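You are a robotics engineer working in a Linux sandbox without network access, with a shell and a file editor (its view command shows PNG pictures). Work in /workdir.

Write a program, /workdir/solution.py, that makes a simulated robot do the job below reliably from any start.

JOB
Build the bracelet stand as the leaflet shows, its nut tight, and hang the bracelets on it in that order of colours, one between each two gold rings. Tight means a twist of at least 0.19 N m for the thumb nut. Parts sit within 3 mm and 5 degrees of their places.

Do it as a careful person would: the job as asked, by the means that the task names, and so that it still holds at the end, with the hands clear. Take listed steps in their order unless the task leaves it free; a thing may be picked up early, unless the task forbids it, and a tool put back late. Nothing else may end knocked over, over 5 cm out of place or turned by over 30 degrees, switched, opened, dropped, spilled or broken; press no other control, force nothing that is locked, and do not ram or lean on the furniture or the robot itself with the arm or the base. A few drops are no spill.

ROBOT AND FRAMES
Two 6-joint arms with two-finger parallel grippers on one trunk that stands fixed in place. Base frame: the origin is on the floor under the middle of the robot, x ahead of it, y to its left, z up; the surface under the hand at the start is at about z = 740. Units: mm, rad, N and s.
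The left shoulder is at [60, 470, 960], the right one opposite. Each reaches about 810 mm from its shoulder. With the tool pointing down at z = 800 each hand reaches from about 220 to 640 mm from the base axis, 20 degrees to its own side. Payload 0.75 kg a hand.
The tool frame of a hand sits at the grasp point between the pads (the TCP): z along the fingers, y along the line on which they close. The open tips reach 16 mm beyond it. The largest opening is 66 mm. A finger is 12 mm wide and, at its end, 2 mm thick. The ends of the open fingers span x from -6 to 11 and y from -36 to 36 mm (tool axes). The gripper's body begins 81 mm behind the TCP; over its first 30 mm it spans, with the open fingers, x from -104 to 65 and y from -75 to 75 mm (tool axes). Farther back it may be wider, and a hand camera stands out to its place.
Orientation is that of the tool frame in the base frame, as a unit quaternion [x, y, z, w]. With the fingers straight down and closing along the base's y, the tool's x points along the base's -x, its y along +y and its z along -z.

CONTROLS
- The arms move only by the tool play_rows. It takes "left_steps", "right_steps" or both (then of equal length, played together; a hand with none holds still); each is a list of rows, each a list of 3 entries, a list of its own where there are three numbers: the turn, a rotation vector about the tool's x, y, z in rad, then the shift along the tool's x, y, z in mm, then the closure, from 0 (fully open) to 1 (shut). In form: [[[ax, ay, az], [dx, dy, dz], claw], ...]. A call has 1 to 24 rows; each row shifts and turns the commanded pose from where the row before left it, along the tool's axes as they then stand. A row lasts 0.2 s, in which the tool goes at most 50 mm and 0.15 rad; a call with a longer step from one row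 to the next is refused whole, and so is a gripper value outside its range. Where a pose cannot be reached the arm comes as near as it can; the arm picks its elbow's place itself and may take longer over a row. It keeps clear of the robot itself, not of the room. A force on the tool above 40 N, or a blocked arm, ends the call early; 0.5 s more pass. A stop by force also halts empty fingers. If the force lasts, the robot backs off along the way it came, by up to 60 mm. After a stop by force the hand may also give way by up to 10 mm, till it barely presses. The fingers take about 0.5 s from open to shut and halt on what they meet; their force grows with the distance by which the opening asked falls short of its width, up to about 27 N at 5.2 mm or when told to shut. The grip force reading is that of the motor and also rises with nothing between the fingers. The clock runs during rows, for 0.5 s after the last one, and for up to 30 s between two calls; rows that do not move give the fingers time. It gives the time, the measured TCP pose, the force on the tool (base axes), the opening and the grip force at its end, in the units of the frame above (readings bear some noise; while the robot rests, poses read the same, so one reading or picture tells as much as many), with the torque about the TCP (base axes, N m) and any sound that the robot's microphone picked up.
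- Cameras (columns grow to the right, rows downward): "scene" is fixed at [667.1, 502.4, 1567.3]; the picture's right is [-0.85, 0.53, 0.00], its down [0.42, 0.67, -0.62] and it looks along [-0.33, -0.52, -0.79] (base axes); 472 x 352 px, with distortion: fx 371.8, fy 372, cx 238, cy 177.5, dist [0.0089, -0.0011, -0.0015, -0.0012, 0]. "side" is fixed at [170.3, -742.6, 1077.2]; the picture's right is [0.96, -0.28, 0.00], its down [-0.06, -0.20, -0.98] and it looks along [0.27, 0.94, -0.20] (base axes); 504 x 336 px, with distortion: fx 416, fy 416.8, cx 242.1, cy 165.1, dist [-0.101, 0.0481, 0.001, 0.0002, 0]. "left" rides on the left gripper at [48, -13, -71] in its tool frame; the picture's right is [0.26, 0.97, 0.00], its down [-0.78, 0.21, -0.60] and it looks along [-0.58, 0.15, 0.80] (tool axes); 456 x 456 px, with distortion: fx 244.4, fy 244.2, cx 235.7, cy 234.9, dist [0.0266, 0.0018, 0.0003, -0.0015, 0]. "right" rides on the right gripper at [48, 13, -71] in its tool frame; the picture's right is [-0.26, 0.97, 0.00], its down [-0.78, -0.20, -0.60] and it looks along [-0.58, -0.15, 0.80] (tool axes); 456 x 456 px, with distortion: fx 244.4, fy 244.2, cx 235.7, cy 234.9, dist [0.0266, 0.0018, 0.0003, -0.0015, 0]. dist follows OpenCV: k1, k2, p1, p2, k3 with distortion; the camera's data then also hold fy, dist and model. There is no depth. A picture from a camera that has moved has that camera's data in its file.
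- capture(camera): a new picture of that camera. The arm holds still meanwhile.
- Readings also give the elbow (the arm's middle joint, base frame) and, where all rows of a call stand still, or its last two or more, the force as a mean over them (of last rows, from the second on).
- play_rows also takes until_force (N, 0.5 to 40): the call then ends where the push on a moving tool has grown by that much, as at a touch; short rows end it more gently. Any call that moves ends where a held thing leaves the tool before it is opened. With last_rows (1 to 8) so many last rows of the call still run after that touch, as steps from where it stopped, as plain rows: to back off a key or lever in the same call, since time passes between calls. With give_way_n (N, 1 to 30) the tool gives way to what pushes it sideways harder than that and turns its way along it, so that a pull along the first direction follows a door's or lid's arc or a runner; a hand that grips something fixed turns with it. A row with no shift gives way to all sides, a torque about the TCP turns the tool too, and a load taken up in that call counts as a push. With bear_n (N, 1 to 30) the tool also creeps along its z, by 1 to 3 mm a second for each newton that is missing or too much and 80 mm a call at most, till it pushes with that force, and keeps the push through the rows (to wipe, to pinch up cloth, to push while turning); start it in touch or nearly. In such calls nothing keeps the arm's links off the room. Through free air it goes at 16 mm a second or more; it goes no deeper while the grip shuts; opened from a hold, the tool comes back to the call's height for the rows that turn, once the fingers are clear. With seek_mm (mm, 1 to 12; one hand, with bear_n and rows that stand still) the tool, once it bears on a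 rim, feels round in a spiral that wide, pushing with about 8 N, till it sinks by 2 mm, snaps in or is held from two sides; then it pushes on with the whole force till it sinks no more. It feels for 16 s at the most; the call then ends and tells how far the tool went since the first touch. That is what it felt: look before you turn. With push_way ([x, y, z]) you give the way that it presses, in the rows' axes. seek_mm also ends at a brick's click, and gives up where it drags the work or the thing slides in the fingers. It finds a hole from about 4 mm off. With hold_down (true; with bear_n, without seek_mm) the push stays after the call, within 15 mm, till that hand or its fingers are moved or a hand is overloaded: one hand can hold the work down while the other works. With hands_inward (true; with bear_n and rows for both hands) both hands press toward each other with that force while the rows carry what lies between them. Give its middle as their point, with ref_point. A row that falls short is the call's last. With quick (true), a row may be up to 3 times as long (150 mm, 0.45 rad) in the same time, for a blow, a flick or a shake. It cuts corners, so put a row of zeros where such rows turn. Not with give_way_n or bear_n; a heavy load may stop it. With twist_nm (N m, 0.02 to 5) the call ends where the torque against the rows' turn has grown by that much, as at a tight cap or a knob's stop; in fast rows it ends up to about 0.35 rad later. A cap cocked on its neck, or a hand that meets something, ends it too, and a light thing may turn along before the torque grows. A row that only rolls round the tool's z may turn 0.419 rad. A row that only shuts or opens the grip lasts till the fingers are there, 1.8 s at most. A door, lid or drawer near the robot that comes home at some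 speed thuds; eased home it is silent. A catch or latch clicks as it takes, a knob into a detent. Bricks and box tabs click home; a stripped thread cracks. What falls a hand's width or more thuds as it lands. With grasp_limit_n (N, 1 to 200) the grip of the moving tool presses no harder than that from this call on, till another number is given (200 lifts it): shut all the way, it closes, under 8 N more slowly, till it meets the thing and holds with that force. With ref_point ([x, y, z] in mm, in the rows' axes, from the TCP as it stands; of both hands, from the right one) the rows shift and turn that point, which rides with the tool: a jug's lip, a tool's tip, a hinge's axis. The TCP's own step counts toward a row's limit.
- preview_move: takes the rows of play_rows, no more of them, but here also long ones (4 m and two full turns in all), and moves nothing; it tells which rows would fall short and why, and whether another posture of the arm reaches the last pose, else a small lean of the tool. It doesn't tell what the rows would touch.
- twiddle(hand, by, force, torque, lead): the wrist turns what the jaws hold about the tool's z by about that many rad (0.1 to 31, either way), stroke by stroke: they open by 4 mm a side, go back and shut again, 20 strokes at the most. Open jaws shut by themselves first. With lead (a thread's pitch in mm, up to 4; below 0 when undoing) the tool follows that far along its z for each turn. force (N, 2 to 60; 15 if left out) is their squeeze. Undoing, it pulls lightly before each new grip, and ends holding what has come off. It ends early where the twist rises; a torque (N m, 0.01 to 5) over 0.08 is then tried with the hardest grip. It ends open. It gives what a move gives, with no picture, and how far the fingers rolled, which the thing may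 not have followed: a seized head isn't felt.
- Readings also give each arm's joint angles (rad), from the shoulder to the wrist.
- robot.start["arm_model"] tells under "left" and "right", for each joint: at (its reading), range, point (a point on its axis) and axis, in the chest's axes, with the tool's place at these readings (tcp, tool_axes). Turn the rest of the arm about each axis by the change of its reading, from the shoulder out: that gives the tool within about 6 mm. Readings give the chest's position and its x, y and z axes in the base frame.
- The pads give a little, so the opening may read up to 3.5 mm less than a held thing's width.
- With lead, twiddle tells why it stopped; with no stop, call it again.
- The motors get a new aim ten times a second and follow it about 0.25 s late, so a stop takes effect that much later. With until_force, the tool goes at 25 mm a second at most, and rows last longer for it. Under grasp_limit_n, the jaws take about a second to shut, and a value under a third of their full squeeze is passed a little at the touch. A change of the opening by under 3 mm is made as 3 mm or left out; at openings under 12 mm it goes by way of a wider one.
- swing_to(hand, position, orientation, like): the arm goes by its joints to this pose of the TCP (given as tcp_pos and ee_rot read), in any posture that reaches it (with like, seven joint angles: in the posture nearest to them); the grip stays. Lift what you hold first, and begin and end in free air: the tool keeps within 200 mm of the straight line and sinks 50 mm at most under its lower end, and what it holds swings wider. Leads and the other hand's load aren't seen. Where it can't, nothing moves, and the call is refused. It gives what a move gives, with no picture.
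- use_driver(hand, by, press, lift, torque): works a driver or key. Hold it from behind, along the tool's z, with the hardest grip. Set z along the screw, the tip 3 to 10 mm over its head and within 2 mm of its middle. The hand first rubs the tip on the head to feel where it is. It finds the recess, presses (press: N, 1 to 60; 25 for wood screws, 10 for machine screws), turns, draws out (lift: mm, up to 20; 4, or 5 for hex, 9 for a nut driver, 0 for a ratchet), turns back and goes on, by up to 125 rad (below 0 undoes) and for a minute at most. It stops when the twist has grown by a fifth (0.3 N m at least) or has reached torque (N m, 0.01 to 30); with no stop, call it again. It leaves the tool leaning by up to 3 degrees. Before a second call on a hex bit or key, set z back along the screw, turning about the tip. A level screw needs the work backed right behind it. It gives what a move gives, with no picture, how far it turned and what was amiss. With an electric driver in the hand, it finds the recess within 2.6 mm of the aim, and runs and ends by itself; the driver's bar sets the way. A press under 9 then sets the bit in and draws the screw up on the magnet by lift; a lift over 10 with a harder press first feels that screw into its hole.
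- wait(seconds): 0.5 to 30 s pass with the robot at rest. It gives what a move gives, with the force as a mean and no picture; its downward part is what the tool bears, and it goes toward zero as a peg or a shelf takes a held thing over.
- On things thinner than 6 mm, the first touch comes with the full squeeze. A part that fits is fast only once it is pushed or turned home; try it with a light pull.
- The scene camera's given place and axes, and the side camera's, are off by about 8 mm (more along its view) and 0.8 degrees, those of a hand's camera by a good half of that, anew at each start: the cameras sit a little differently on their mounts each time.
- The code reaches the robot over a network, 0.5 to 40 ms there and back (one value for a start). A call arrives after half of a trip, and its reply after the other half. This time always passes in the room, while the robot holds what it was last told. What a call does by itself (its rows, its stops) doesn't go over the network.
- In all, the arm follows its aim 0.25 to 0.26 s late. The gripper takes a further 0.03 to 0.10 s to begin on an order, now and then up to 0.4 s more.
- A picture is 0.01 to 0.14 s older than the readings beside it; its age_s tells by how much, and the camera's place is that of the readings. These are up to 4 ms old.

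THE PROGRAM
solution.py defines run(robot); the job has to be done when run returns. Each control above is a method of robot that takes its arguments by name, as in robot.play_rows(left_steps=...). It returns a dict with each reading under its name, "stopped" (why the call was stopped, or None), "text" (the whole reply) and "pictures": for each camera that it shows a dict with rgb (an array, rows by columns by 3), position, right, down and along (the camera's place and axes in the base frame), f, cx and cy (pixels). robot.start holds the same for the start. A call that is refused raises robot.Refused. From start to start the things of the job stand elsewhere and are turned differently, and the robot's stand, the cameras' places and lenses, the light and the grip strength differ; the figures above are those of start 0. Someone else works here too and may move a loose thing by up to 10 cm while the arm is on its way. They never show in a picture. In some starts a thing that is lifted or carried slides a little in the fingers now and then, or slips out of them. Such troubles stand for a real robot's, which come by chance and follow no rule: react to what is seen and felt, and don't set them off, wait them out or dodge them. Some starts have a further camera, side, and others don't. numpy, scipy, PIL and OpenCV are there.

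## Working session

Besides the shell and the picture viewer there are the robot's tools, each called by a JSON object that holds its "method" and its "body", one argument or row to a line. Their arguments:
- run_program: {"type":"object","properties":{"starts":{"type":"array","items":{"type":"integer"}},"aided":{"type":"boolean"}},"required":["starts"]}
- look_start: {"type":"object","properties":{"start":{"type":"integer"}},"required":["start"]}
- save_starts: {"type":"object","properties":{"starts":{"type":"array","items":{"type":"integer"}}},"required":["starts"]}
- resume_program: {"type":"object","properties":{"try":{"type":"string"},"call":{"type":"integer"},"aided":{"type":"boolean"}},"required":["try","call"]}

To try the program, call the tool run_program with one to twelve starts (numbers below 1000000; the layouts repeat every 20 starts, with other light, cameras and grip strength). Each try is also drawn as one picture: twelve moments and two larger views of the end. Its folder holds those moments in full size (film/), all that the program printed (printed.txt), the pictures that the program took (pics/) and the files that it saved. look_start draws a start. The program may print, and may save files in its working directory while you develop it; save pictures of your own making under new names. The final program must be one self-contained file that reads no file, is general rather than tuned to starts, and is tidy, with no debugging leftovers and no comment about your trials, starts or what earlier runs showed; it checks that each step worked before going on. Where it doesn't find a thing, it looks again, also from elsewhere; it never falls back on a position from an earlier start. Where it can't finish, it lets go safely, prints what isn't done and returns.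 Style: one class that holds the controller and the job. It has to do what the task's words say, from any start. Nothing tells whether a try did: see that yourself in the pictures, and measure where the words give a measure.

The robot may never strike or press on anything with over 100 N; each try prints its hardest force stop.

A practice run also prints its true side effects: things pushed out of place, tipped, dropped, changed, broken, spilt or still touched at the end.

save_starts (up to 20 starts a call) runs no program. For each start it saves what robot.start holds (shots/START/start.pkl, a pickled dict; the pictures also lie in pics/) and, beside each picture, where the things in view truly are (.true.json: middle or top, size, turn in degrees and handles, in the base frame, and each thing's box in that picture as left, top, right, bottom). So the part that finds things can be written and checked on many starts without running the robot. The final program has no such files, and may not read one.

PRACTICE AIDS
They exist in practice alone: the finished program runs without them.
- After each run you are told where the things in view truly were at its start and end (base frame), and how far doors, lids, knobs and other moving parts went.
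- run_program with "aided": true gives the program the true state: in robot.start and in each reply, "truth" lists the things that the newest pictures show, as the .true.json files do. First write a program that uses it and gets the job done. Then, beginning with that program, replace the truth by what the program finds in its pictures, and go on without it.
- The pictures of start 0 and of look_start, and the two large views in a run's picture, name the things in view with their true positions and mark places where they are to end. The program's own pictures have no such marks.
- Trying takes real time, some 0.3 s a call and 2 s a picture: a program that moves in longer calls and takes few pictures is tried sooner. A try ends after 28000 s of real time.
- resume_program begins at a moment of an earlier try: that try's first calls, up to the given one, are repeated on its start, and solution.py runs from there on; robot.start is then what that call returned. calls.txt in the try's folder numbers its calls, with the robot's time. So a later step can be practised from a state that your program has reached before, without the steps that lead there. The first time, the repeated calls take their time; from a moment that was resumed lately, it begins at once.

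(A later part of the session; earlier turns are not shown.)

```bash
cd /workdir && cat src/c_core.py
```

```text
# ---------------------------------------------------------------- the controller and the job

TIGHT = 0.19  # N m
TOLERANCE = 3, 5  # mm, degrees

# How far each joint rests from its aim (mrad): a steady part and its growth with the weight's
# torque, then the play that friction leaves to either side, and its growth. They are refined on the
# way.
JOINT_LAG = np.array([(0, 0, 2.2, 0), (-9, 2.2, 2.9, 1.4), (-1, 0, 3, 1.0),
                      (0, 0, 2.2, 0), (1, 0, 2.7, 0), (0, 0, 2, 0)]) / 1000
JOINT_LEVERS = np.array([600, 600, 450, 100, 200, 80])
EASY_WRIST = np.array([0, 0.6, 0])
DETOUR = 20  # what it takes from the merit of a hold if the part has to be taken anew

# Covariances of the joints' errors: fixed, for each N m of weight, changing, and after a push.
ZERO = np.diag(np.array([1.5, 1.5, 1.5, 3, 2.5, 2.5]) * DEG) ** 2
SAG = np.diag(np.array([0.01, 0.2, 0.3, 1, 1, 1]) * DEG) ** 2
SWAY = np.diag([1.2e-3, 1.2e-3, 1.5e-3, 2.5e-3, 2.5e-3, 2.5e-3]) ** 2
STRAIN = np.diag([2e-3, 2e-3, 3e-3, 8e-3, 8e-3, 6e-3]) ** 2

# Covariances of how parts sit or shift.
FOOT_PLAY = spread((1.5, 1.5, 0.01), (0.01, 0.01, 1))
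POST_PLAY = spread((0.4, 0.4, 0.3), (1, 1, 2))
RACKED = spread((1.5, 1, 1), (3, 8, 2))
IN_FINGERS = spread((1, 0.2, 1), (0.5, 1.5, 0.5))
FLAT = np.diag([1, 1, 0.01, 0.01, 0.01, 1])

# The middle of the table's area that both arms reach, round which the board is looked for.
WITHIN_REACH = pose((480, 0, 740 - TABLE))

# Places on the board to look at: first those that cover it, then others in between.
SURVEY = ((-10, 200), (-10, -200), (120, 200), (120, -200), (-140, 190), (-140, -190), (130, 0),
          (-100, -1))
SECOND_SURVEY = ((60, 300), (60, -300), (-80, 310), (-80, -310), (60, 90), (60, -90), (170, 110),
                 (170, -110), (170, 300), (170, -300), (-170, 60))


def lost(name, how='is not where it should be'):
    """The error for a thing that is not where it should be, and has to be looked for."""
    error = RuntimeError(f'the {name} {how}')
    error.missing = name
    return error


class StandBuilder:
    """Holds the controller and the job. Whatever does not go as planned raises a RuntimeError."""

    def __init__(self, robot):
        self.robot, self.reading = robot, robot.start
        self.random = np.random.default_rng(1)
        self.value, self.parent, self.slot, self.shapes = {}, {}, {}, {}
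        self.covariance = np.zeros((0, 0))
        self.aim, self.opening, self.lag, self.lag_doubt = {}, {}, {}, {}
        self.touching = dict.fromkeys(HANDS, False)
        self.seats, self.lying, self.done, self.troubles = {}, set(), [], []
        self.site, self.picture = WITHIN_REACH, None
        pictures = robot.start['pictures']
        for hand in HANDS:
            self.aim[hand], self.opening[hand] = self.read_pose(hand), WIDEST
            self.lag[hand] = JOINT_LAG.copy()
            self.lag_doubt[hand] = np.tile(np.diag([3e-3, 5e-4, 1e-3, 3e-4]) ** 2, (6, 1, 1))
            for error, covariance in ((' zero', ZERO), (' sag', SAG), (' sway', SWAY)):
                self.add(hand + error, np.zeros(6), covariance)
            mount = inverse(self.read_pose(hand)) @ camera_pose(pictures[hand])
            self.add(hand + ' camera', mount, spread((4, 4, 7), (0.2, 0.2, 0.35)), hand)
        self.add('scene camera', camera_pose(pictures['scene']), spread((8, 8, 14), 0.8))

    # ------------------------------------------------------------ where things are
    # One Kalman filter holds the errors of both arms' joints, the cameras' mounts and the pose of
    # every part, each in the axes of what carries it.

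    def add(self, name, value, covariance, parent=None, thing=None):
        """Starts the estimate of a pose, or of six joint errors, afresh."""
        if name not in self.slot:
            self.slot[name] = slice(len(self.covariance), len(self.covariance) + 6)
            self.covariance = np.pad(self.covariance, (0, 6))
        slot = self.slot[name]
        self.covariance[slot], self.covariance[:, slot] = 0, 0
        self.covariance[slot, slot] = covariance
        self.value[name], self.parent[name] = value, parent
        if thing:
            self.shapes[name] = thing

    def memory(self):
        """A copy of the estimate, to go back to."""
        parts = self.value, self.parent, self.slot, self.shapes, self.covariance
        return [part.copy() for part in parts]

    def recall(self, memory):
        parts = [part.copy() for part in memory]
        self.value, self.parent, self.slot, self.shapes, self.covariance = parts

    def read_pose(self, hand):
        return pose(self.reading[hand + '_tcp_pos'],
                    Rotation.from_quat(self.reading[hand + '_ee_rot']).as_matrix())

    def read_joints(self, hand):
        return np.delete(self.reading[hand + '_joint angles'], 2) * JOINT_SIGNS[hand]

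    def width(self, hand):
        return self.reading[hand + '_gripper_width']

    def joint_error(self, hand, q):
        return (self.value[hand + ' zero'] + self.value[hand + ' sway']
                + self.value[hand + ' sag'] * weight_torques(hand, q))

    def joints(self, hand):
        """The true joint angles, as far as they are known."""
        q = self.read_joints(hand)
        return q + self.joint_error(hand, q)

    def where(self, name):
        """The pose of a hand, a camera or a part in the base frame."""
        if name is None:
            return np.eye(4)
        if name in HANDS:
            return chain(name, self.joints(name))[0]
        return self.where(self.parent[name]) @ self.value[name]

    def sensitivity(self, name):
        """How the state moves a thing, as twists in the base frame."""
        if name in self.parent:
            twists = self.sensitivity(self.parent[name])
            twists[:, self.slot[name]] += adjoint(self.where(name))
            return twists
        twists = np.zeros((6, len(self.covariance)))
        if name in HANDS:
            q = self.joints(name)
            _, axes, points = chain(name, q)
            screws = np.c_[np.cross(points, axes), axes].T
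            twists[:, self.slot[name + ' zero']] = twists[:, self.slot[name + ' sway']] = screws
            twists[:, self.slot[name + ' sag']] = screws * weight_torques(name, q)
        return twists

    def relative(self, name, base):
        """The pose of a thing in the axes of base, and how the state moves it in its own axes."""
        at = self.where(name)
        return (inverse(self.where(base)) @ at,
                adjoint(inverse(at)) @ (self.sensitivity(name) - self.sensitivity(base)))

    def attach(self, name, parent):
        """From now on the thing moves with the parent."""
        step = np.eye(len(self.covariance))
        self.value[name], step[self.slot[name]] = self.relative(name, parent)
        self.covariance, self.parent[name] = step @ self.covariance @ step.T, parent
        self.lying.discard(name)

    def loosen(self, name, covariance):
        self.covariance[self.slot[name], self.slot[name]] += covariance

    def fade(self, name, kept, rest, play):
        """Lets a thing stray round its rest, within its play."""
        slot, value = self.slot[name], self.value[name]
        if rest is None:
            self.value[name] = value * kept
        else:
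            self.value[name] = rest @ motion(between(rest, value) * kept)
        self.covariance[slot] *= kept
        self.covariance[:, slot] *= kept
        self.loosen(name, play * (1 - kept ** 2))

    def update(self, rows, information, gradient):
        """The filter's update by a measured pose, given in information form."""
        shared = self.covariance @ rows.T
        gain = shared @ np.linalg.inv(np.eye(6) + information @ rows @ shared)
        self.covariance -= gain @ information @ shared.T
        self.covariance = (self.covariance + self.covariance.T) / 2
        change = gain @ gradient
        for name, slot in self.slot.items():
            value, step = self.value[name], change[slot]
            self.value[name] = value + step if value.ndim == 1 else value @ motion(step)

    def held(self, hand):
        return [name for name in self.shapes if self.parent[name] == hand]

    def arm(self, hand, q=None, opening=None):
        """The shapes of an arm with their poses: two fingers, the palm, the forearm."""
        tool, axes, points = chain(hand, self.joints(hand) if q is None else q)
        half = (self.width(hand) if opening is None else opening) / 2
        forearm = pose(points[2], np.c_[np.cross(axes[2], axes[3]), axes[2], axes[3]])
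        return [(FINGERS[sign], tool @ pose((0, sign * half, 0))) for sign in (1, -1)] + [
            (PALMS[hand], tool), (LINK, forearm)]

    # ------------------------------------------------------------ seeing

    def screen(self, name, camera, margin=0.3):
        """The solids that may hide a thing from a camera, grown a little where they are others."""
        placed = [(thing, self.where(other), -0.35 if other == name else margin)
                  for other, thing in self.shapes.items()]
        for hand in HANDS:
            count, grown = (2, 0.7) if hand == self.parent[camera] else (4, 2.)
            placed += [(thing, at, grown) for thing, at in self.arm(hand)[:count]]
        return gather(placed)

    def visible_contour(self, picture, name, at):
        """The contour points of a thing that the picture shows, if its pose in the camera is at."""
        thing, solids = self.shapes[name], self.screen(name, picture['camera'])
        camera = self.where(picture['camera'])
        for spacing in (5, 2.5):
            points, tangents, line = contour(picture, thing, inverse(at)[:3, 3], spacing)
            keep = np.flatnonzero(in_view(picture, apply(at, points)))
            keep = keep[~hidden(camera[:3, 3], apply(camera @ at, points[keep]), solids)]
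            if len(keep) > 50:
                break
        return points[keep], tangents[keep], line[keep]

    def fit(self, picture, name, slack, searches=1):
        """Fits a thing to a picture, allowing for it to have moved by the slack."""
        own = self.value[name]
        prior, rows = self.relative(name, picture['camera'])
        points, tangents, line = self.visible_contour(picture, name, prior)
        if len(points) < 15:
            return None
        covariance = rows @ self.covariance @ rows.T + slack + spread(0.5, 0.1)
        fits = [fine_fit(picture, prior, prior, covariance, points, tangents, line)]
        for search in range(searches):
            if search and fits[0].share > 0.55:
                break
            some = self.random.permutation(len(points))[:250]
            start = rough_fit(picture, prior, covariance, points[some], tangents[some], self.random)
            self.value[name] = own @ inverse(prior) @ start
            seen = self.visible_contour(picture, name, start)
            self.value[name] = own
            if len(seen[0]) >= 15:
                fits.append(fine_fit(picture, start, prior, covariance, *seen))
        most = max(fit.points for fit in fits)
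        return max(fits, key=lambda fit: (fit.count - 0.3 * fit.points) / most - 0.012 * fit.strain)

    def track(self, picture, name, slack=0, least=0.42):
        """Corrects the estimate by what a picture shows of a thing. Tells whether it is there,
        or None where the picture shows too little."""
        fit = self.fit(picture, name, slack, searches=3)
        self.note_fit(picture, name, fit)
        if fit and fit.share > least:
            self.take_in(picture, name, fit, slack)
            return True
        return False if fit and fit.points * (0.52 - fit.share) > 10 else None

    def take_in(self, picture, name, fit, slack=0):
        """Updates the estimate by a fit. If the fit surprises, the thing has moved by its slack.
        If that does not explain it either, it counts for less."""
        rows = self.relative(name, picture['camera'])[1]
        covariance = rows @ self.covariance @ rows.T
        noise = np.linalg.inv(fit.information + np.linalg.inv(spread(100, 100)))
        error, noise = noise @ fit.gradient, noise + fit.lasting

        def misfit(doubt):
            return error @ np.linalg.solve(doubt, error)

        def surprise(doubt):
            return misfit(doubt) + np.linalg.slogdet(doubt)[1]

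        fit.surprise = misfit(noise + covariance)
        if surprise(noise + covariance) - surprise(noise + covariance + slack) > 12:
            self.loosen(name, slack)
            covariance = covariance + slack
        fit.surprise2 = misfit(noise + covariance)
        while misfit(noise + covariance) > 20:
            noise = noise * 2
        information = np.linalg.inv(noise)
        self.update(rows, information, information @ error)

    def find_fingers(self, picture):
        """Learns from the fingers' edges how the camera sits on its hand, unless that is known by
        now. It is least certain along the camera's view."""
        hand, fits = self.parent[picture['camera']], []
        prior, rows = self.relative(hand, picture['camera'])
        covariance = rows @ self.covariance @ rows.T
        if covariance[:3, :3].max() < 0.5:
            return
        thing = SimpleNamespace(rods=[], beads=[], edges=np.concatenate(
            [FINGERS[sign].edges + (0, sign * self.width(hand) / 2, 0) for sign in (1, -1)]))
        for depth in range(-24, 25, 6):
            guess = raised(prior, depth)
            points, tangents, line = contour(picture, thing, inverse(guess)[:3, 3], 6)
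            keep = in_view(picture, apply(guess, points), 20)
            points, tangents, line = points[keep], tangents[keep], line[keep]
            start = rough_fit(picture, guess, covariance, points, tangents, self.random)
            fits.append(fine_fit(picture, start, prior, covariance, points, tangents, line))
        fit = max(fits, key=lambda fit: fit.share)
        self.note_fit(picture, 'fingers', fit)
        self.say('FINGERS', hand, round(fit.share, 2), (fit.pose - prior)[:3, 3])
        if fit.share > 0.6:
            self.update(rows, fit.information / 2, fit.gradient / 2)

    def capture(self, camera):
        picture = self.robot.capture(camera=camera)['pictures'][camera]
        return dict(picture, camera=camera + ' camera')

    def leeway(self, name, shift):
        """The covariance of a part's having moved by about shift, in the ways open to it."""
        if self.parent[name] in HANDS:
            lever = adjoint(inverse(self.value[name]) @ pose(PINCH))
            return lever @ IN_FINGERS @ lever.T * shift ** 2
        return spread(shift, shift * 80 / SHAPES[name].size) * (FLAT if name in self.lying else 1)

    def look(self, hand, *names, slack=1.):
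        """Takes a picture and tracks the board, what stands of the stand, and the parts named,
        which may have moved by about slack (mm). Tells for each whether it was found.

        If one is missing, it tries again in another order, and allows for more."""
        self.picture, before, tries = self.capture(hand), self.memory(), []
        for order, more in ((1, 0), (-1, 1), (1, 2), (-1, 6)):
            self.recall(before)
            for arm in HANDS:
                self.loosen(arm + ' sway', STRAIN * more)
            slacks = {'board': 0, 'foot': FOOT_PLAY * (1 + more), **dict.fromkeys(self.seats, 0),
                      **{name: self.leeway(name, slack + more) for name in names}}
            found = {name: self.track(self.picture, name, slacks[name], 0.42 + more / 60)
                     for name in list(slacks)[::order]}
            tries.append((sum(map(bool, found.values())), found, self.memory()))
            if False not in found.values():
                break
        _, found, best = max(tries, key=itemgetter(0))
        self.recall(best)
        for name in ('board', 'foot'):
            if found[name] is False and self.track(self.capture('scene'), name) is False:
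                raise lost(name)
        for name in set(names) & set(self.held(hand)):
            slid = norm((self.value[name] - before[0][name])[:3, 3]) > 3
            if found[name] is False or slid and name == 'bar':
                found[name] = self.refit(name) or found[name]
        return found

    # ------------------------------------------------------------ moving

    def play(self, hand, rows, **options):
        """Plays rows, keeps count of the arm's aim, and checks that all went well."""
        before = self.read_joints(hand)
        try:
            self.reading = self.robot.play_rows(**{hand + '_steps': rows}, **options)
        except self.robot.Refused as refusal:
            raise RuntimeError(str(refusal)) from refusal
        kept = 0.95 * np.exp(-norm(self.read_joints(hand) - before) / 0.5)
        self.fade(hand + ' sway', kept, None, SWAY)
        self.loosen(hand + ' zero', SWAY * (1 - kept ** 2) * 0.02)
        for name, seat in self.seats.items():
            self.fade(name, 0.8, *seat)
        for rotation, shift, _ in rows:
            self.aim[hand] = self.aim[hand] @ motion(shift + rotation)
        stopped = self.reading['stopped']
        if stopped:
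            self.aim[hand] = self.read_pose(hand)
        elif 'out of reach' in self.reading['text'] or 'leant on' in self.reading['text']:
            q, stopped = self.read_joints(hand), 'the arm could not follow'
            self.aim[hand] = chain(hand, q - self.lag_at(hand, q, 0))[0]
        self.check_grips()
        if stopped:
            raise RuntimeError(stopped)

    def check_grips(self):
        """Notices a part that has slipped out of the fingers."""
        for hand in HANDS:
            for name in self.held(hand):
                if self.width(hand) < 3:
                    self.attach(name, 'board')
                    raise lost(name, 'has slipped out of the fingers')

    def shake_up(self, hand):
        """Allows for the joints' giving way under a push."""
        self.loosen(hand + ' sway', STRAIN)

    def lag_terms(self, hand, q, way):
        torque = weight_torques(hand, q)
        return np.c_[np.ones(6), torque, -way, -way * abs(torque)]

    def lag_at(self, hand, q, way):
        """How far the joints rest from their aims after turning one way (1) or the other (-1)."""
        return (self.lag_terms(hand, q, way * np.ones(6)) * self.lag[hand]).sum(1)

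    def follow(self, hand, path, free=True, **options):
        """Leads an arm along a path of true joint angles, aiming past the joints' sag and play.

        After a move in free air, it learns from where the arm came to rest."""
        q = start = self.read_joints(hand)
        aimed, way = joint_angles(hand, self.aim[hand]), np.zeros(6)
        if aimed is not None:
            steady, back = self.lag_at(hand, q, 0), self.lag_at(hand, q, -1)
            way = np.clip((steady + aimed - q) / (back - steady), -1, 1)
        rows, closure, aim = [], 1 - self.opening[hand] / WIDEST, self.aim[hand]
        for true in path:
            last, q = q, true - self.joint_error(hand, true)
            way = np.clip(way + (q - last) / 0.0015, -1, 1)
            goal = chain(hand, q - self.lag_at(hand, q, way))[0]
            step = between(aim, goal)
            for left in range(int(max(norm(step[:3]) / 48, norm(step[3:]) / 0.145)) + 1, 0, -1):
                step = between(aim, goal) / left
                rows.append([step[3:].round(4).tolist(), step[:3].round(1).tolist(), closure])
                aim = aim @ motion(rows[-1][1] + rows[-1][0])
        rows += [[[0, 0, 0], [0, 0, 0], closure]] * 2
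        for first in range(0, len(rows), 24):
            self.play(hand, rows[first:first + 24], **options)
        error = self.read_joints(hand) - q
        if free and abs(error).max() < 0.06:
            self.learn_lag(hand, q, way, error, norm(q - start))
        if self.touching[hand] or not free:
            self.shake_up(hand)
        self.touching[hand] = not free

    def learn_lag(self, hand, q, way, error, distance):
        """Refines the lag of each joint that has turned far enough to take up its play."""
        terms, doubt, slid = self.lag_terms(hand, q, way), self.lag_doubt[hand], abs(way) == 1
        doubt[:, 0, 0] += 0.003 ** 2 * min(distance, 1) + 0.0004 ** 2
        shared = np.einsum('jab,jb->ja', doubt, terms)
        gain = shared * (slid / ((shared * terms).sum(1) + 0.0022 ** 2))[:, None]
        self.lag[hand] += gain * error[:, None]
        doubt -= gain[:, :, None] * shared[:, None, :]

    @staticmethod
    def eased(steps):
        """Shares of a way that start and end gently, none more than 1 / steps from the last."""
        count = int(np.ceil(steps * 1.3)) + 1
        speed = np.minimum(np.sin(np.pi * (np.arange(count) + 0.5) / count), 0.6)
        return np.cumsum(speed) / speed.sum()

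    def trace(self, hand, tools, **options):
        """Moves the tool through poses that lie close together, one to a row."""
        path = [self.joints(hand)]
        for start, goal in zip([self.where(hand)] + tools, tools):
            parts = int(abs(reaching(hand, goal) - path[-1]).max() / 0.3) + 1
            path += [reaching(hand, start @ motion(between(start, goal) * (k + 1) / parts))
                     for k in range(parts)]
        if abs(np.diff(path, axis=0)).max() > 1:
            raise RuntimeError('a joint is at its limit')
        self.follow(hand, path[1:], **options)

    def move(self, hand, *goals, step=10., **options):
        """Moves the tool on straight lines through poses."""
        tools = []
        for start, goal in zip((self.where(hand),) + goals, goals):
            way = between(start, goal)
            tools += [start @ motion(way * share)
                      for share in self.eased(max(norm(way[:3]), 250 * norm(way[3:])) / step)]
        self.trace(hand, tools, **options)

    def set_opening(self, hand, opening):
        self.opening[hand] = min(opening, WIDEST)
        self.play(hand, [[[0, 0, 0], [0, 0, 0], 1 - self.opening[hand] / WIDEST]] * 3)

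    def obstacles(self, hand, but=(), postures=(None,)):
        """The solids that an arm and its load have to keep clear of, with the other arm as it
        stands or in the given postures."""
        other = OTHER[hand]
        placed = [(thing, self.where(name), 0) for name, thing in self.shapes.items()
                  if self.parent[name] not in HANDS and name not in but]
        for q in postures:
            parts = self.arm(other, q)
            placed += [(thing, at, 3) for thing, at in parts]
            placed += [(self.shapes[name], parts[2][1] @ self.value[name], 0)
                       for name in self.held(other) if name not in but]
        return gather(placed + [(SURROUNDINGS, self.site, 0), (TRUNK, np.eye(4), 0)])

    def gaps(self, hand, q, solids, opening=None):
        """How far each finger, the palm and the forearm keep from the solids, at the angles q."""
        return np.array([gap(apply(at, thing.points), solids)
                         for thing, at in self.arm(hand, q, opening)])

    def room(self, hand, q, solids, wary=False):
        """How far an arm at the joint angles q and its load keep from the solids. If wary, the load
        also has to keep low and well over the table, in case it slips."""
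        rooms = list(self.gaps(hand, q, solids))
        for name in self.held(hand):
            at = chain(hand, q)[0] @ self.value[name]
            rooms.append(gap(apply(at, self.shapes[name].points), solids))
            if wary:
                x, _, z = apply(inverse(self.site), at[:3, 3])
                rooms += [x + 150, 350 - z]
        return min(rooms)

    def route(self, nodes, room, margin):
        """The shortest way in joint space from the first posture to the second, by way of others,
        on which the function room stays above the margin. Near its ends it may be tighter."""
        rooms = [room(q) for q in nodes[:2]]
        lengths = norm((np.array(nodes)[:, None] - nodes) * JOINT_LEVERS, axis=2)
        costs, checked = lengths + 60, set()

        def clear(a, b):
            for share in self.random.permutation(np.linspace(0, 1, int(lengths[a, b] / 18) + 2)):
                ends = [rooms[k] - 2 + 0.1 * lengths[a, b] * far
                        for k, far in ((a, share), (b, 1 - share)) if k < 2]
                if room(nodes[a] + share * (nodes[b] - nodes[a])) < min([margin] + ends):
                    return False
            return True

        while True:
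            previous = dijkstra(costs, indices=1, return_predecessors=True)[1]
            if previous[0] < 0:
                return None
            legs = [(0, previous[0])]
            while legs[-1][1] != 1:
                legs.append((legs[-1][1], previous[legs[-1][1]]))
            blocked = next((leg for leg in legs if leg not in checked and not clear(*leg)), None)
            if blocked is None:
                return [nodes[a] + share * (nodes[b] - nodes[a]) for a, b in legs
                        for share in self.eased(lengths[a, b] / 38)]
            checked.update(legs[:legs.index(blocked)])
            costs[blocked] = costs[blocked[::-1]] = np.inf

    def travel(self, hand, goal):
        """Takes the tool to a pose through free air, round what is in the way."""
        solids, ends, side = self.obstacles(hand), (self.where(hand), goal), SIDE[hand]
        nodes = [self.joints(hand), reaching(hand, goal)]
        stops = [raised(behind(end, back), up) for end in ends
                 for back, up in ((50, 0), (0, 50), (70, 70), (160, 40), (60, 160), (160, 160))]
        stops += [pose((x, y * side, z), tool_axes(-20 * side, 35)) for x, y, z in
                  ((330, 330, 1080), (350, 160, 1090), (480, 280, 1080), (300, 200, 950))]
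        stops += [self.site @ pose((-50, 230 * side, z), tool_axes(-yaw * side, pitch))
                  for z, yaw, pitch in ((170, 20, 35), (270, 20, 70), (270, 60, 60))]
        for margin, wary in ((16, True), (14, True), (14, False), (10, False), (6, False)):
            room = partial(self.room, hand, solids=solids, wary=wary)
            postures = (joint_angles(hand, stop) for stop in stops)
            nodes += [q for q in postures if q is not None and self.room(hand, q, solids) > margin]
            path = self.route(nodes[:2] + [q for q in nodes[2:] if room(q) > margin], room, margin)
            if path:
                self.follow(hand, path)
                return
            stops = [end @ motion(self.random.normal(size=6) * (size, size, size, .2, .2, .2))
                     for end in ends for size in np.linspace(20, 120, 20)]
        raise RuntimeError('there is no free way')

    def park(self, hand):
        rest = pose((300, 340 * SIDE[hand], 1060), tool_axes(-20 * SIDE[hand], 25))
        if norm(between(self.where(hand), rest)) > 20:
            self.travel(hand, rest)

    def viewpoint(self, hand, target, heading, dip, distance, but=(), others=()):
        """A free tool pose from which the hand's camera sees the target points, if there is one.

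        The line of sight should run toward heading and down by dip, in degrees. The other hand may
        go on to the poses others, of which the first is the one to be watched."""
        other, mount = OTHER[hand], self.value[hand + ' camera']
        postures = [joint_angles(other, tool) for tool in others] + [self.joints(other)]
        solids = self.obstacles(hand, postures=postures)
        screen = [(thing, self.where(name), -1.) for name, thing in self.shapes.items()
                  if name not in but]
        screen += [(thing, at, 0) for thing, at in self.arm(other, postures[0])[2:]]
        picture, centre = self.robot.start['pictures'][hand], np.mean(target, axis=0)
        options = product((0, -12, 12, -25, 25, -45, 45), (0, 10, -10, 22), (1, 1.2, 1.45, 1.8),
                          (8, 16, 24, 46, 58), (0, -20, 20))
        for dh, dd, far, off, sideways in sorted(options, key=lambda o: (
                abs(o[0]) + abs(o[1]) + 50 * o[2] + abs(o[4]) / 2 + abs(o[3] - 16) / 8)):
            sight = tool_axes(heading + dh, 90 - dip - dd)
            axes = sight @ turn(-sideways * DEG, 0, 0) @ turn(0, off * DEG, 0)
            eye = centre - sight[:, 2] * distance * far
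            tool = pose(eye - axes @ mount[:3, 3], axes)
            q = joint_angles(hand, tool)
            if q is None or q[4] < 0.25 or spare_angle(q) < 0.04 or stretch(hand, tool) > 596 \
                    or not in_view(picture, apply(inverse(tool @ mount), target), 15).all():
                continue
            fingers = [(thing, at, 4) for thing, at in self.arm(hand, q)[:2]]
            blocked = hidden(eye, target, gather(screen + fingers)).any()
            if not blocked and self.room(hand, q, solids) > 18:
                return tool
        return None

    def view(self, hand, *sight, **options):
        """Takes a hand to a viewpoint. Tells whether there is one."""
        if not self.held(hand) and self.opening[hand] < WIDEST:
            self.set_opening(hand, WIDEST)
        tool = self.viewpoint(hand, *sight, **options)
        if tool is not None:
            self.travel(hand, tool)
        return tool is not None
```

```bash
cd /workdir && cat src/f_job.py
```

```text
    # ------------------------------------------------------------ the steps

    def insert(self, hand, name, tool, mouth):
        """Feels a held part into its mate with light, circling touches. At the mouth they meet."""
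        def above(height, aside=(0, 0)):
            return tool(pose((*aside, height)) @ mouth)

        for attempt in range(10):
            for _ in range(4):
                self.move(hand, above(8), step=4, free=not self.touching[hand])
                self.watch(name)
                self.move(hand, above(3.5), step=3)
                self.watch(name)
                if norm(self.offset(name, mouth)[:2]) < 1.3:
                    break
            self.say('HOVER', name, self.P(name, ONTO[name]))
            aside = self.random.normal(size=2) * 0.1 * attempt
            spiral = [above(2.5 - 0.4 * k, aside + 0.12 * k * turn(0, 0, 0.9 * k)[0, :2])
                      for k in range(17)]
            self.trace(hand, spiral + [above(-5, aside)], free=False)
            self.watch(name)
            self.say('PECK', name, self.P(name, ONTO[name]))
            if self.offset(name, mouth)[2] < -2.2:
                return
        raise RuntimeError(f'the {name} does not go in')

    def observe(self, hand, name, tools):
        """Has the free hand watch from the side where a part meets its mate, clear of the poses
        through which the working hand will go."""
        _, target, widest, dip, distance = MOUTHS[name]
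        heading = SIDE[hand] * np.clip(90 + SIDE[hand] * yaw_of(tools[0], 2), 20, widest)
        if not self.view(OTHER[hand], apply(self.where(ONTO[name]), target), heading, dip, distance,
                         but=(name, 'post', 'bar'), others=tools):
            self.park(OTHER[hand])
            self.say('NO OBSERVER')
        self.say('OBSERVER', self.where(OTHER[hand])[:3, 3], self.where(OTHER[hand])[:3, 2] * 10)

    def bring(self, name):
        """Fetches a part and starts it onto its mate, while the free hand watches from the side.

        Gives the hand, and the function for the tool's poses."""
        hand, tool = self.fetch(name)
        course, mouth = COURSES[name], MOUTHS[name][0]
        started = self.progress(name)
        if not started:
            self.travel(hand, tool(course[0]))
            self.look(hand, name, slack=3)
        self.observe(hand, name, [tool(at) for at in course[mouth:] + course[:mouth]])
        self.watch(name, slack=3)
        if not started:
            for at in course[1:mouth]:
                self.move(hand, tool(at), step=5)
                self.watch(name)
            self.insert(hand, name, tool, course[mouth])
        return hand, tool

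    def lower(self, name):
        """Takes a part down its course to its seat, and lets it go there."""
        hand, tool = self.bring(name)
        seat = COURSES[name][-1]
        for at in COURSES[name][self.progress(name):-1]:
            self.move(hand, tool(at), step=5, free=False)
            self.watch(name)
        for push in (1, 2, 3, 3):
            self.move(hand, tool(raised(seat, -push)), step=4, free=False)
            self.watch(name)
            self.say('SEAT', name, self.P(name, ONTO[name]))
            if self.offset(name, seat)[2] < 2:
                break
        self.release(hand, name, ONTO[name])
        self.watch(name)
        self.withdraw(hand)
        self.watch(name)
        self.say('LEFT', name, self.P(name, ONTO[name]))

    def seated(self, name):
        return self.parent[name] not in HANDS and norm(self.offset(name, COURSES[name][-1])) < 3.5

    def mount(self, name):
        """Puts the post into the foot, or the sleeve or the bar onto the post."""
        if not self.seated(name):
            self.lower(name)
        if not self.seated(name):
            raise lost(name)
        self.settle(name)

    def settle(self, name):
        """From now on a part is known to be in its seat, but for the play of the joints."""
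        rest = COURSES[name][-1]
        self.add(name, rest, POST_PLAY if name == 'post' else spread(0.4, 1), ONTO[name])
        if name == 'post':
            self.seats = {'post': (rest, POST_PLAY)}
        if name == 'bar':
            lever = adjoint(inverse(rest))
            self.seats = {'bar': (self.seats['post'][0] @ rest, lever @ POST_PLAY @ lever.T),
                          'post': (inverse(rest), spread((0.5, 0.5, 0.1), (0.1, 0.1, 2)))}
            self.attach('sleeve', 'foot')
            self.add('bar', *self.seats['bar'], 'foot')
            self.add('post', *self.seats['post'], 'bar')

    def start_nut(self, name):
        """Sets the nut on its stud and gives it a first turn."""
        hand, tool = self.bring(name)
        tools = [tool(pose((0, 0, 32.5)) @ spun(-70 * share)) for share in self.eased(9)]
        self.trace(hand, tools, free=False)
        self.watch(name)
        self.release(hand, name, 'bar')
        self.withdraw(hand)
        self.watch(name)
        self.say('LEFT', name, self.P(name, ONTO[name]))
        if not self.progress(name):
            raise lost(name)

    def nut_tool(self, yaw, pitch):
        """The tool pose with the fingertips a little past the middle of the nut on its stud."""
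        return pose(self.where('nut')[:3, 3]) @ pinching((0, 0, 4), yaw, pitch) @ pose((0, 0, 5.5))

    def attend_nut(self):
        """Puts the hand that can turn farthest round the nut, and has the other watch.

        Gives that hand, the first and the last yaw of its clockwise stroke, and its pitch."""
        strokes = []
        for hand, pitch in product(HANDS, (50, 56, 62)):
            solids, first = self.obstacles(hand, but=('nut', 'post'), postures=()), None
            for yaw in range(130, -131, -5):
                tools = [self.nut_tool(yaw + 5, pitch), self.nut_tool(yaw, pitch)]
                if self.merit(hand, tools, 44, solids) < 3:
                    first = None
                else:
                    first = yaw + 5 if first is None else first
                    strokes.append((hand, first, yaw, pitch))
        if not strokes:
            raise RuntimeError('no hand can get at the nut')
        hand, first, last, pitch = max(strokes, key=lambda s: min(s[1] - s[2], 115) - s[3] / 2)
        self.say('STROKE', hand, first, last, pitch)
        tools = [self.nut_tool(first + (last - first) * share, pitch)
                 for share in (0.5, 0, 0.25, 0.75, 1)]
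        self.observe(hand, 'nut', tools)
        self.set_opening(hand, 44)
        self.travel(hand, behind(tools[0], 40))
        for distance in (20, 0):
            self.watch('nut')
            self.move(hand, behind(self.nut_tool((first + last) / 2, pitch), distance), step=6)
        return hand, first, last, pitch

    def swing(self, hand, yaw, pitch, step=7.5, **options):
        """Turns a hand about the nut, by up to step degrees to a row."""
        along = self.where(hand)[:3, 2]
        now = np.array([np.arctan2(along[1], along[0]), np.arccos(-along[2])]) / DEG
        way = (yaw, pitch) - now
        tools = [self.nut_tool(*now + way * share) for share in self.eased(norm(way) / step)]
        self.trace(hand, tools, **options)

    def grip_nut(self, hand, yaw, pitch):
        """Swings the open fingers round the nut to a yaw, and shuts them."""
        height = max(self.value['nut'][2, 3] - 0.2, NUT_SEAT)
        self.add('nut', pose((0, 0, height)), spread((0.6, 0.6, 0.3), 1), 'bar')
        self.swing(hand, yaw, pitch)
        self.look(OTHER[hand], 'nut', slack=0.5)
        self.close_in(hand, 'nut', lambda: self.nut_tool(yaw, pitch))
        self.set_opening(hand, 0)
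        if self.width(hand) < 15:
            raise lost('nut')

    def let_nut_go(self, hand):
        self.set_opening(hand, 44)
        self.shake_up(hand)

    def stroke(self, hand, first, last, pitch):
        """Grips the nut, turns it and lets it go. Tells whether it withstood a tight twist."""
        self.grip_nut(hand, first, pitch)
        try:
            self.swing(hand, last, pitch, (first - last) / 15, free=False, twist_nm=TIGHT)
        except RuntimeError as stop:
            if 'torque grew' not in str(stop) and 'left the tool' not in str(stop):
                raise
        reached = 'torque grew' in str(self.reading['stopped'])
        self.let_nut_go(hand)
        return reached

    def tighten(self, name):
        """Runs the nut down in long strokes, then turns it in short, slow ones till it has twice
        withstood the twist that is asked for, or the fingers can do no more."""
        if self.parent[name] in HANDS or not self.progress(name):
            self.start_nut(name)
        self.attach(name, 'bar')
        hand, first, last, pitch = self.attend_nut()
        middle, slow, withstood = (first + last) / 2, 0, 0
        for _ in range(3000 // (first - last) + 18):
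            down = self.value[name][2, 3] < NUT_SEAT + 0.6
            yaws = np.clip((first, last), middle - 30, middle + 30) if down else (first, last)
            reached = self.stroke(hand, *yaws, pitch)
            withstood += reached and self.value[name][2, 3] < NUT_SEAT + 1
            slow += down
            self.say('stroke', reached, slow, self.P(name, 'bar')[2], self.P('bar', 'foot')[5], self.P('foot', 'board')[5], self.T())
            if withstood == 2 or slow == 18:
                break
        else:
            raise RuntimeError('the nut does not go down')
        if not withstood:
            print(f'Not done: the fingers slip on the nut before its twist reads {TIGHT} N m.')
        self.straighten(hand, middle, pitch)

    def askew(self):
        """How far the stand leans or is twisted within the play of its joints, as the share of the
        tolerance that this takes up at the outer bays."""
        bays = [(0, y, 0) for y in BAYS.values()]
        shifts = apply(self.value['bar'], bays) - apply(self.seats['bar'][0], bays)
        return norm(shifts, axis=1).max() / TOLERANCE[0]

    def straighten(self, hand, yaw, pitch):
        """Sets the stand upright and square by its nut, round which the open fingers are."""
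        for _ in range(3):
            self.watch('nut')
            self.say('ASKEW', round(self.askew(), 2), self.P('bar', 'foot'), self.T())
            if self.askew() < 0.6:
                break
            self.grip_nut(hand, yaw, pitch)
            for _ in range(3):
                self.watch('nut')
                if self.askew() > 0.35:
                    upright = self.where('foot') @ self.seats['bar'][0]
                    self.move(hand, upright @ self.relative(hand, 'bar')[0], step=2, free=False)
            self.let_nut_go(hand)
        self.withdraw(hand)

    def misplaced(self, name):
        """How far a bracelet is off the middle of its bay, or off square, in tolerances."""
        skew = np.arccos(min(abs(self.relative(name, 'bar')[0][1, 1]), 1)) / DEG
        return max(np.divide((norm(self.offset(name, COURSES[name][-1])), skew), TOLERANCE))

    def thread(self, name):
        """Leads a bracelet along the bar to its bay, and lets it down there."""
        hand, tool = self.fetch(name)
        course = COURSES[name]
        started = self.progress(name)
        if not started:
            self.travel(hand, tool(course[0]))
        low = raised(course[-1], 1.5)
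        for at in course[max(started, 1):-1] + [low]:
            self.look(hand, name, slack=2)
            self.move(hand, tool(at), step=5)
        self.close_in(hand, name, lambda: tool(low), within=1)
        self.release(hand, name, 'bar')
        self.withdraw(hand)
        seen = self.look(hand, name, slack=3)[name]
        self.say('HUNG', name, seen, self.offset(name, course[-1]), self.skew(name), self.P('bar', 'foot')[5], self.T(name))
        if not seen:
            raise lost(name)
        if norm(self.offset(name, course[-1])) > 8:
            raise RuntimeError(f'the {name} bracelet does not hang in its bay')

    def hang(self, name):
        """Hangs a bracelet in its bay, and takes it again if it is not in the middle of it."""
        for _ in range(3):
            self.thread(name)
            if self.misplaced(name) < 0.75:
                return

    def faults(self):
        """Looks the finished stand over from both sides. Gives the parts that are out of place."""
        target = apply(self.where('bar'), corners(10, 110, 30))
        for hand in HANDS:
            self.view(hand, target, -45 * SIDE[hand], 25, 260, but=self.shapes)
        looks = [self.look(hand, *BAYS, slack=2) for hand in HANDS]
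        for name in BAYS:
            if all(found[name] is False for found in looks):
                raise lost(name)
        self.say('CHECK', self.P('bar', 'foot'), [(self.offset(name, COURSES[name][-1]).round(1).tolist(), self.skew(name)) for name in BAYS])
        errors = {**{name: self.misplaced(name) for name in BAYS}, 'bar': self.askew()}
        return [name for name, error in errors.items() if error > 0.9]

    def check(self, _):
        """Puts right what has shifted on the finished stand."""
        faults = self.faults()
        for _ in range(2):
            for name in faults:
                if name in BAYS:
                    self.thread(name)
                else:
                    hand, first, last, pitch = self.attend_nut()
                    self.straighten(hand, (first + last) / 2, pitch)
            faults = faults and self.faults()
        if faults:
            print(f'Not done: these are not quite in their places: {", ".join(faults)}.')

    # ------------------------------------------------------------ seeing it through

    def clear_off(self):
        """Opens the empty hands, draws them back from whatever is near, and parks them."""
        empty = [hand for hand in HANDS if not self.held(hand)]
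        for hand in empty:
            self.set_opening(hand, max(self.opening[hand], self.width(hand) + 20))
            if self.room(hand, self.joints(hand), self.obstacles(hand)) < 15:
                with suppress(RuntimeError):
                    self.withdraw(hand)
        for hand in empty:
            with suppress(RuntimeError):
                self.park(hand)

    def recover(self, missing):
        """Takes stock after a mishap: of what the hands hold, and of the missing thing, if any.

        A part that gives trouble again while on its mate is let go there, to be taken afresh."""
        self.clear_off()
        for hand in HANDS:
            for name in self.held(hand):
                self.look(hand, name, slack=3)
                self.refit(name)
                if len(self.troubles) > 1 and self.progress(name):
                    self.let_go()
                    missing = name
        if missing in ('board', 'foot'):
            self.find_base(missing, self.value[missing])
        elif missing and self.parent[missing] not in HANDS:
            self.search(missing)

    def persist(self, step, name):
        """Tries a step till it has worked, with a new look at things after each mishap."""
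        self.troubles = []
        while len(self.troubles) < 8:
            try:
                if self.troubles:
                    self.recover(getattr(self.troubles[-1], 'missing', None))
                for part in self.done + [name]:
                    if part in COURSES and part not in self.shapes:
                        self.search(part)
                step(name)
                return
            except Exception as trouble:
                print(f'Mishap: {trouble}.')
                self.troubles.append(trouble)
                self.say('TROUBLE', name, trouble, [f.name + ':' + str(f.lineno) for f in traceback.extract_tb(trouble.__traceback__)][1:])
                self.mark(f'trouble_{name}{len(self.troubles)}')
        raise RuntimeError(self.troubles[-1])

    def let_go(self):
        """Empties the hands without dropping anything, and takes them clear."""
        for hand in HANDS:
            for name in self.held(hand):
                with suppress(RuntimeError):
                    if self.progress(name):
                        self.release(hand, name, ONTO[name])
                    else:
                        self.clear_off()
                        self.put_down(name)
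        with suppress(RuntimeError):
            self.clear_off()

    def work(self):
        """Does the job in the leaflet's order."""
        steps = [(self.survey, 'board', 'finding the parts'),
                 (self.mount, 'post', 'putting the post into the foot'),
                 (self.mount, 'sleeve', 'sliding the sleeve down the post'),
                 (self.mount, 'bar', 'setting the bar on the post'),
                 (self.tighten, 'nut', 'screwing the nut tight'),
                 *[(self.hang, name, f'hanging the {name} bracelet') for name in BAYS],
                 (self.check, 'foot', 'looking the stand over')]
        try:
            for step, name, _ in steps[len(self.done):]:
                self.persist(step, name)
                self.done.append(name)
                self.mark(name)
        except RuntimeError as trouble:
            left = ', '.join(words for _, _, words in steps[len(self.done):])
            print(f'Stopped: {trouble}. Not done: {left}.')
        self.let_go()
```

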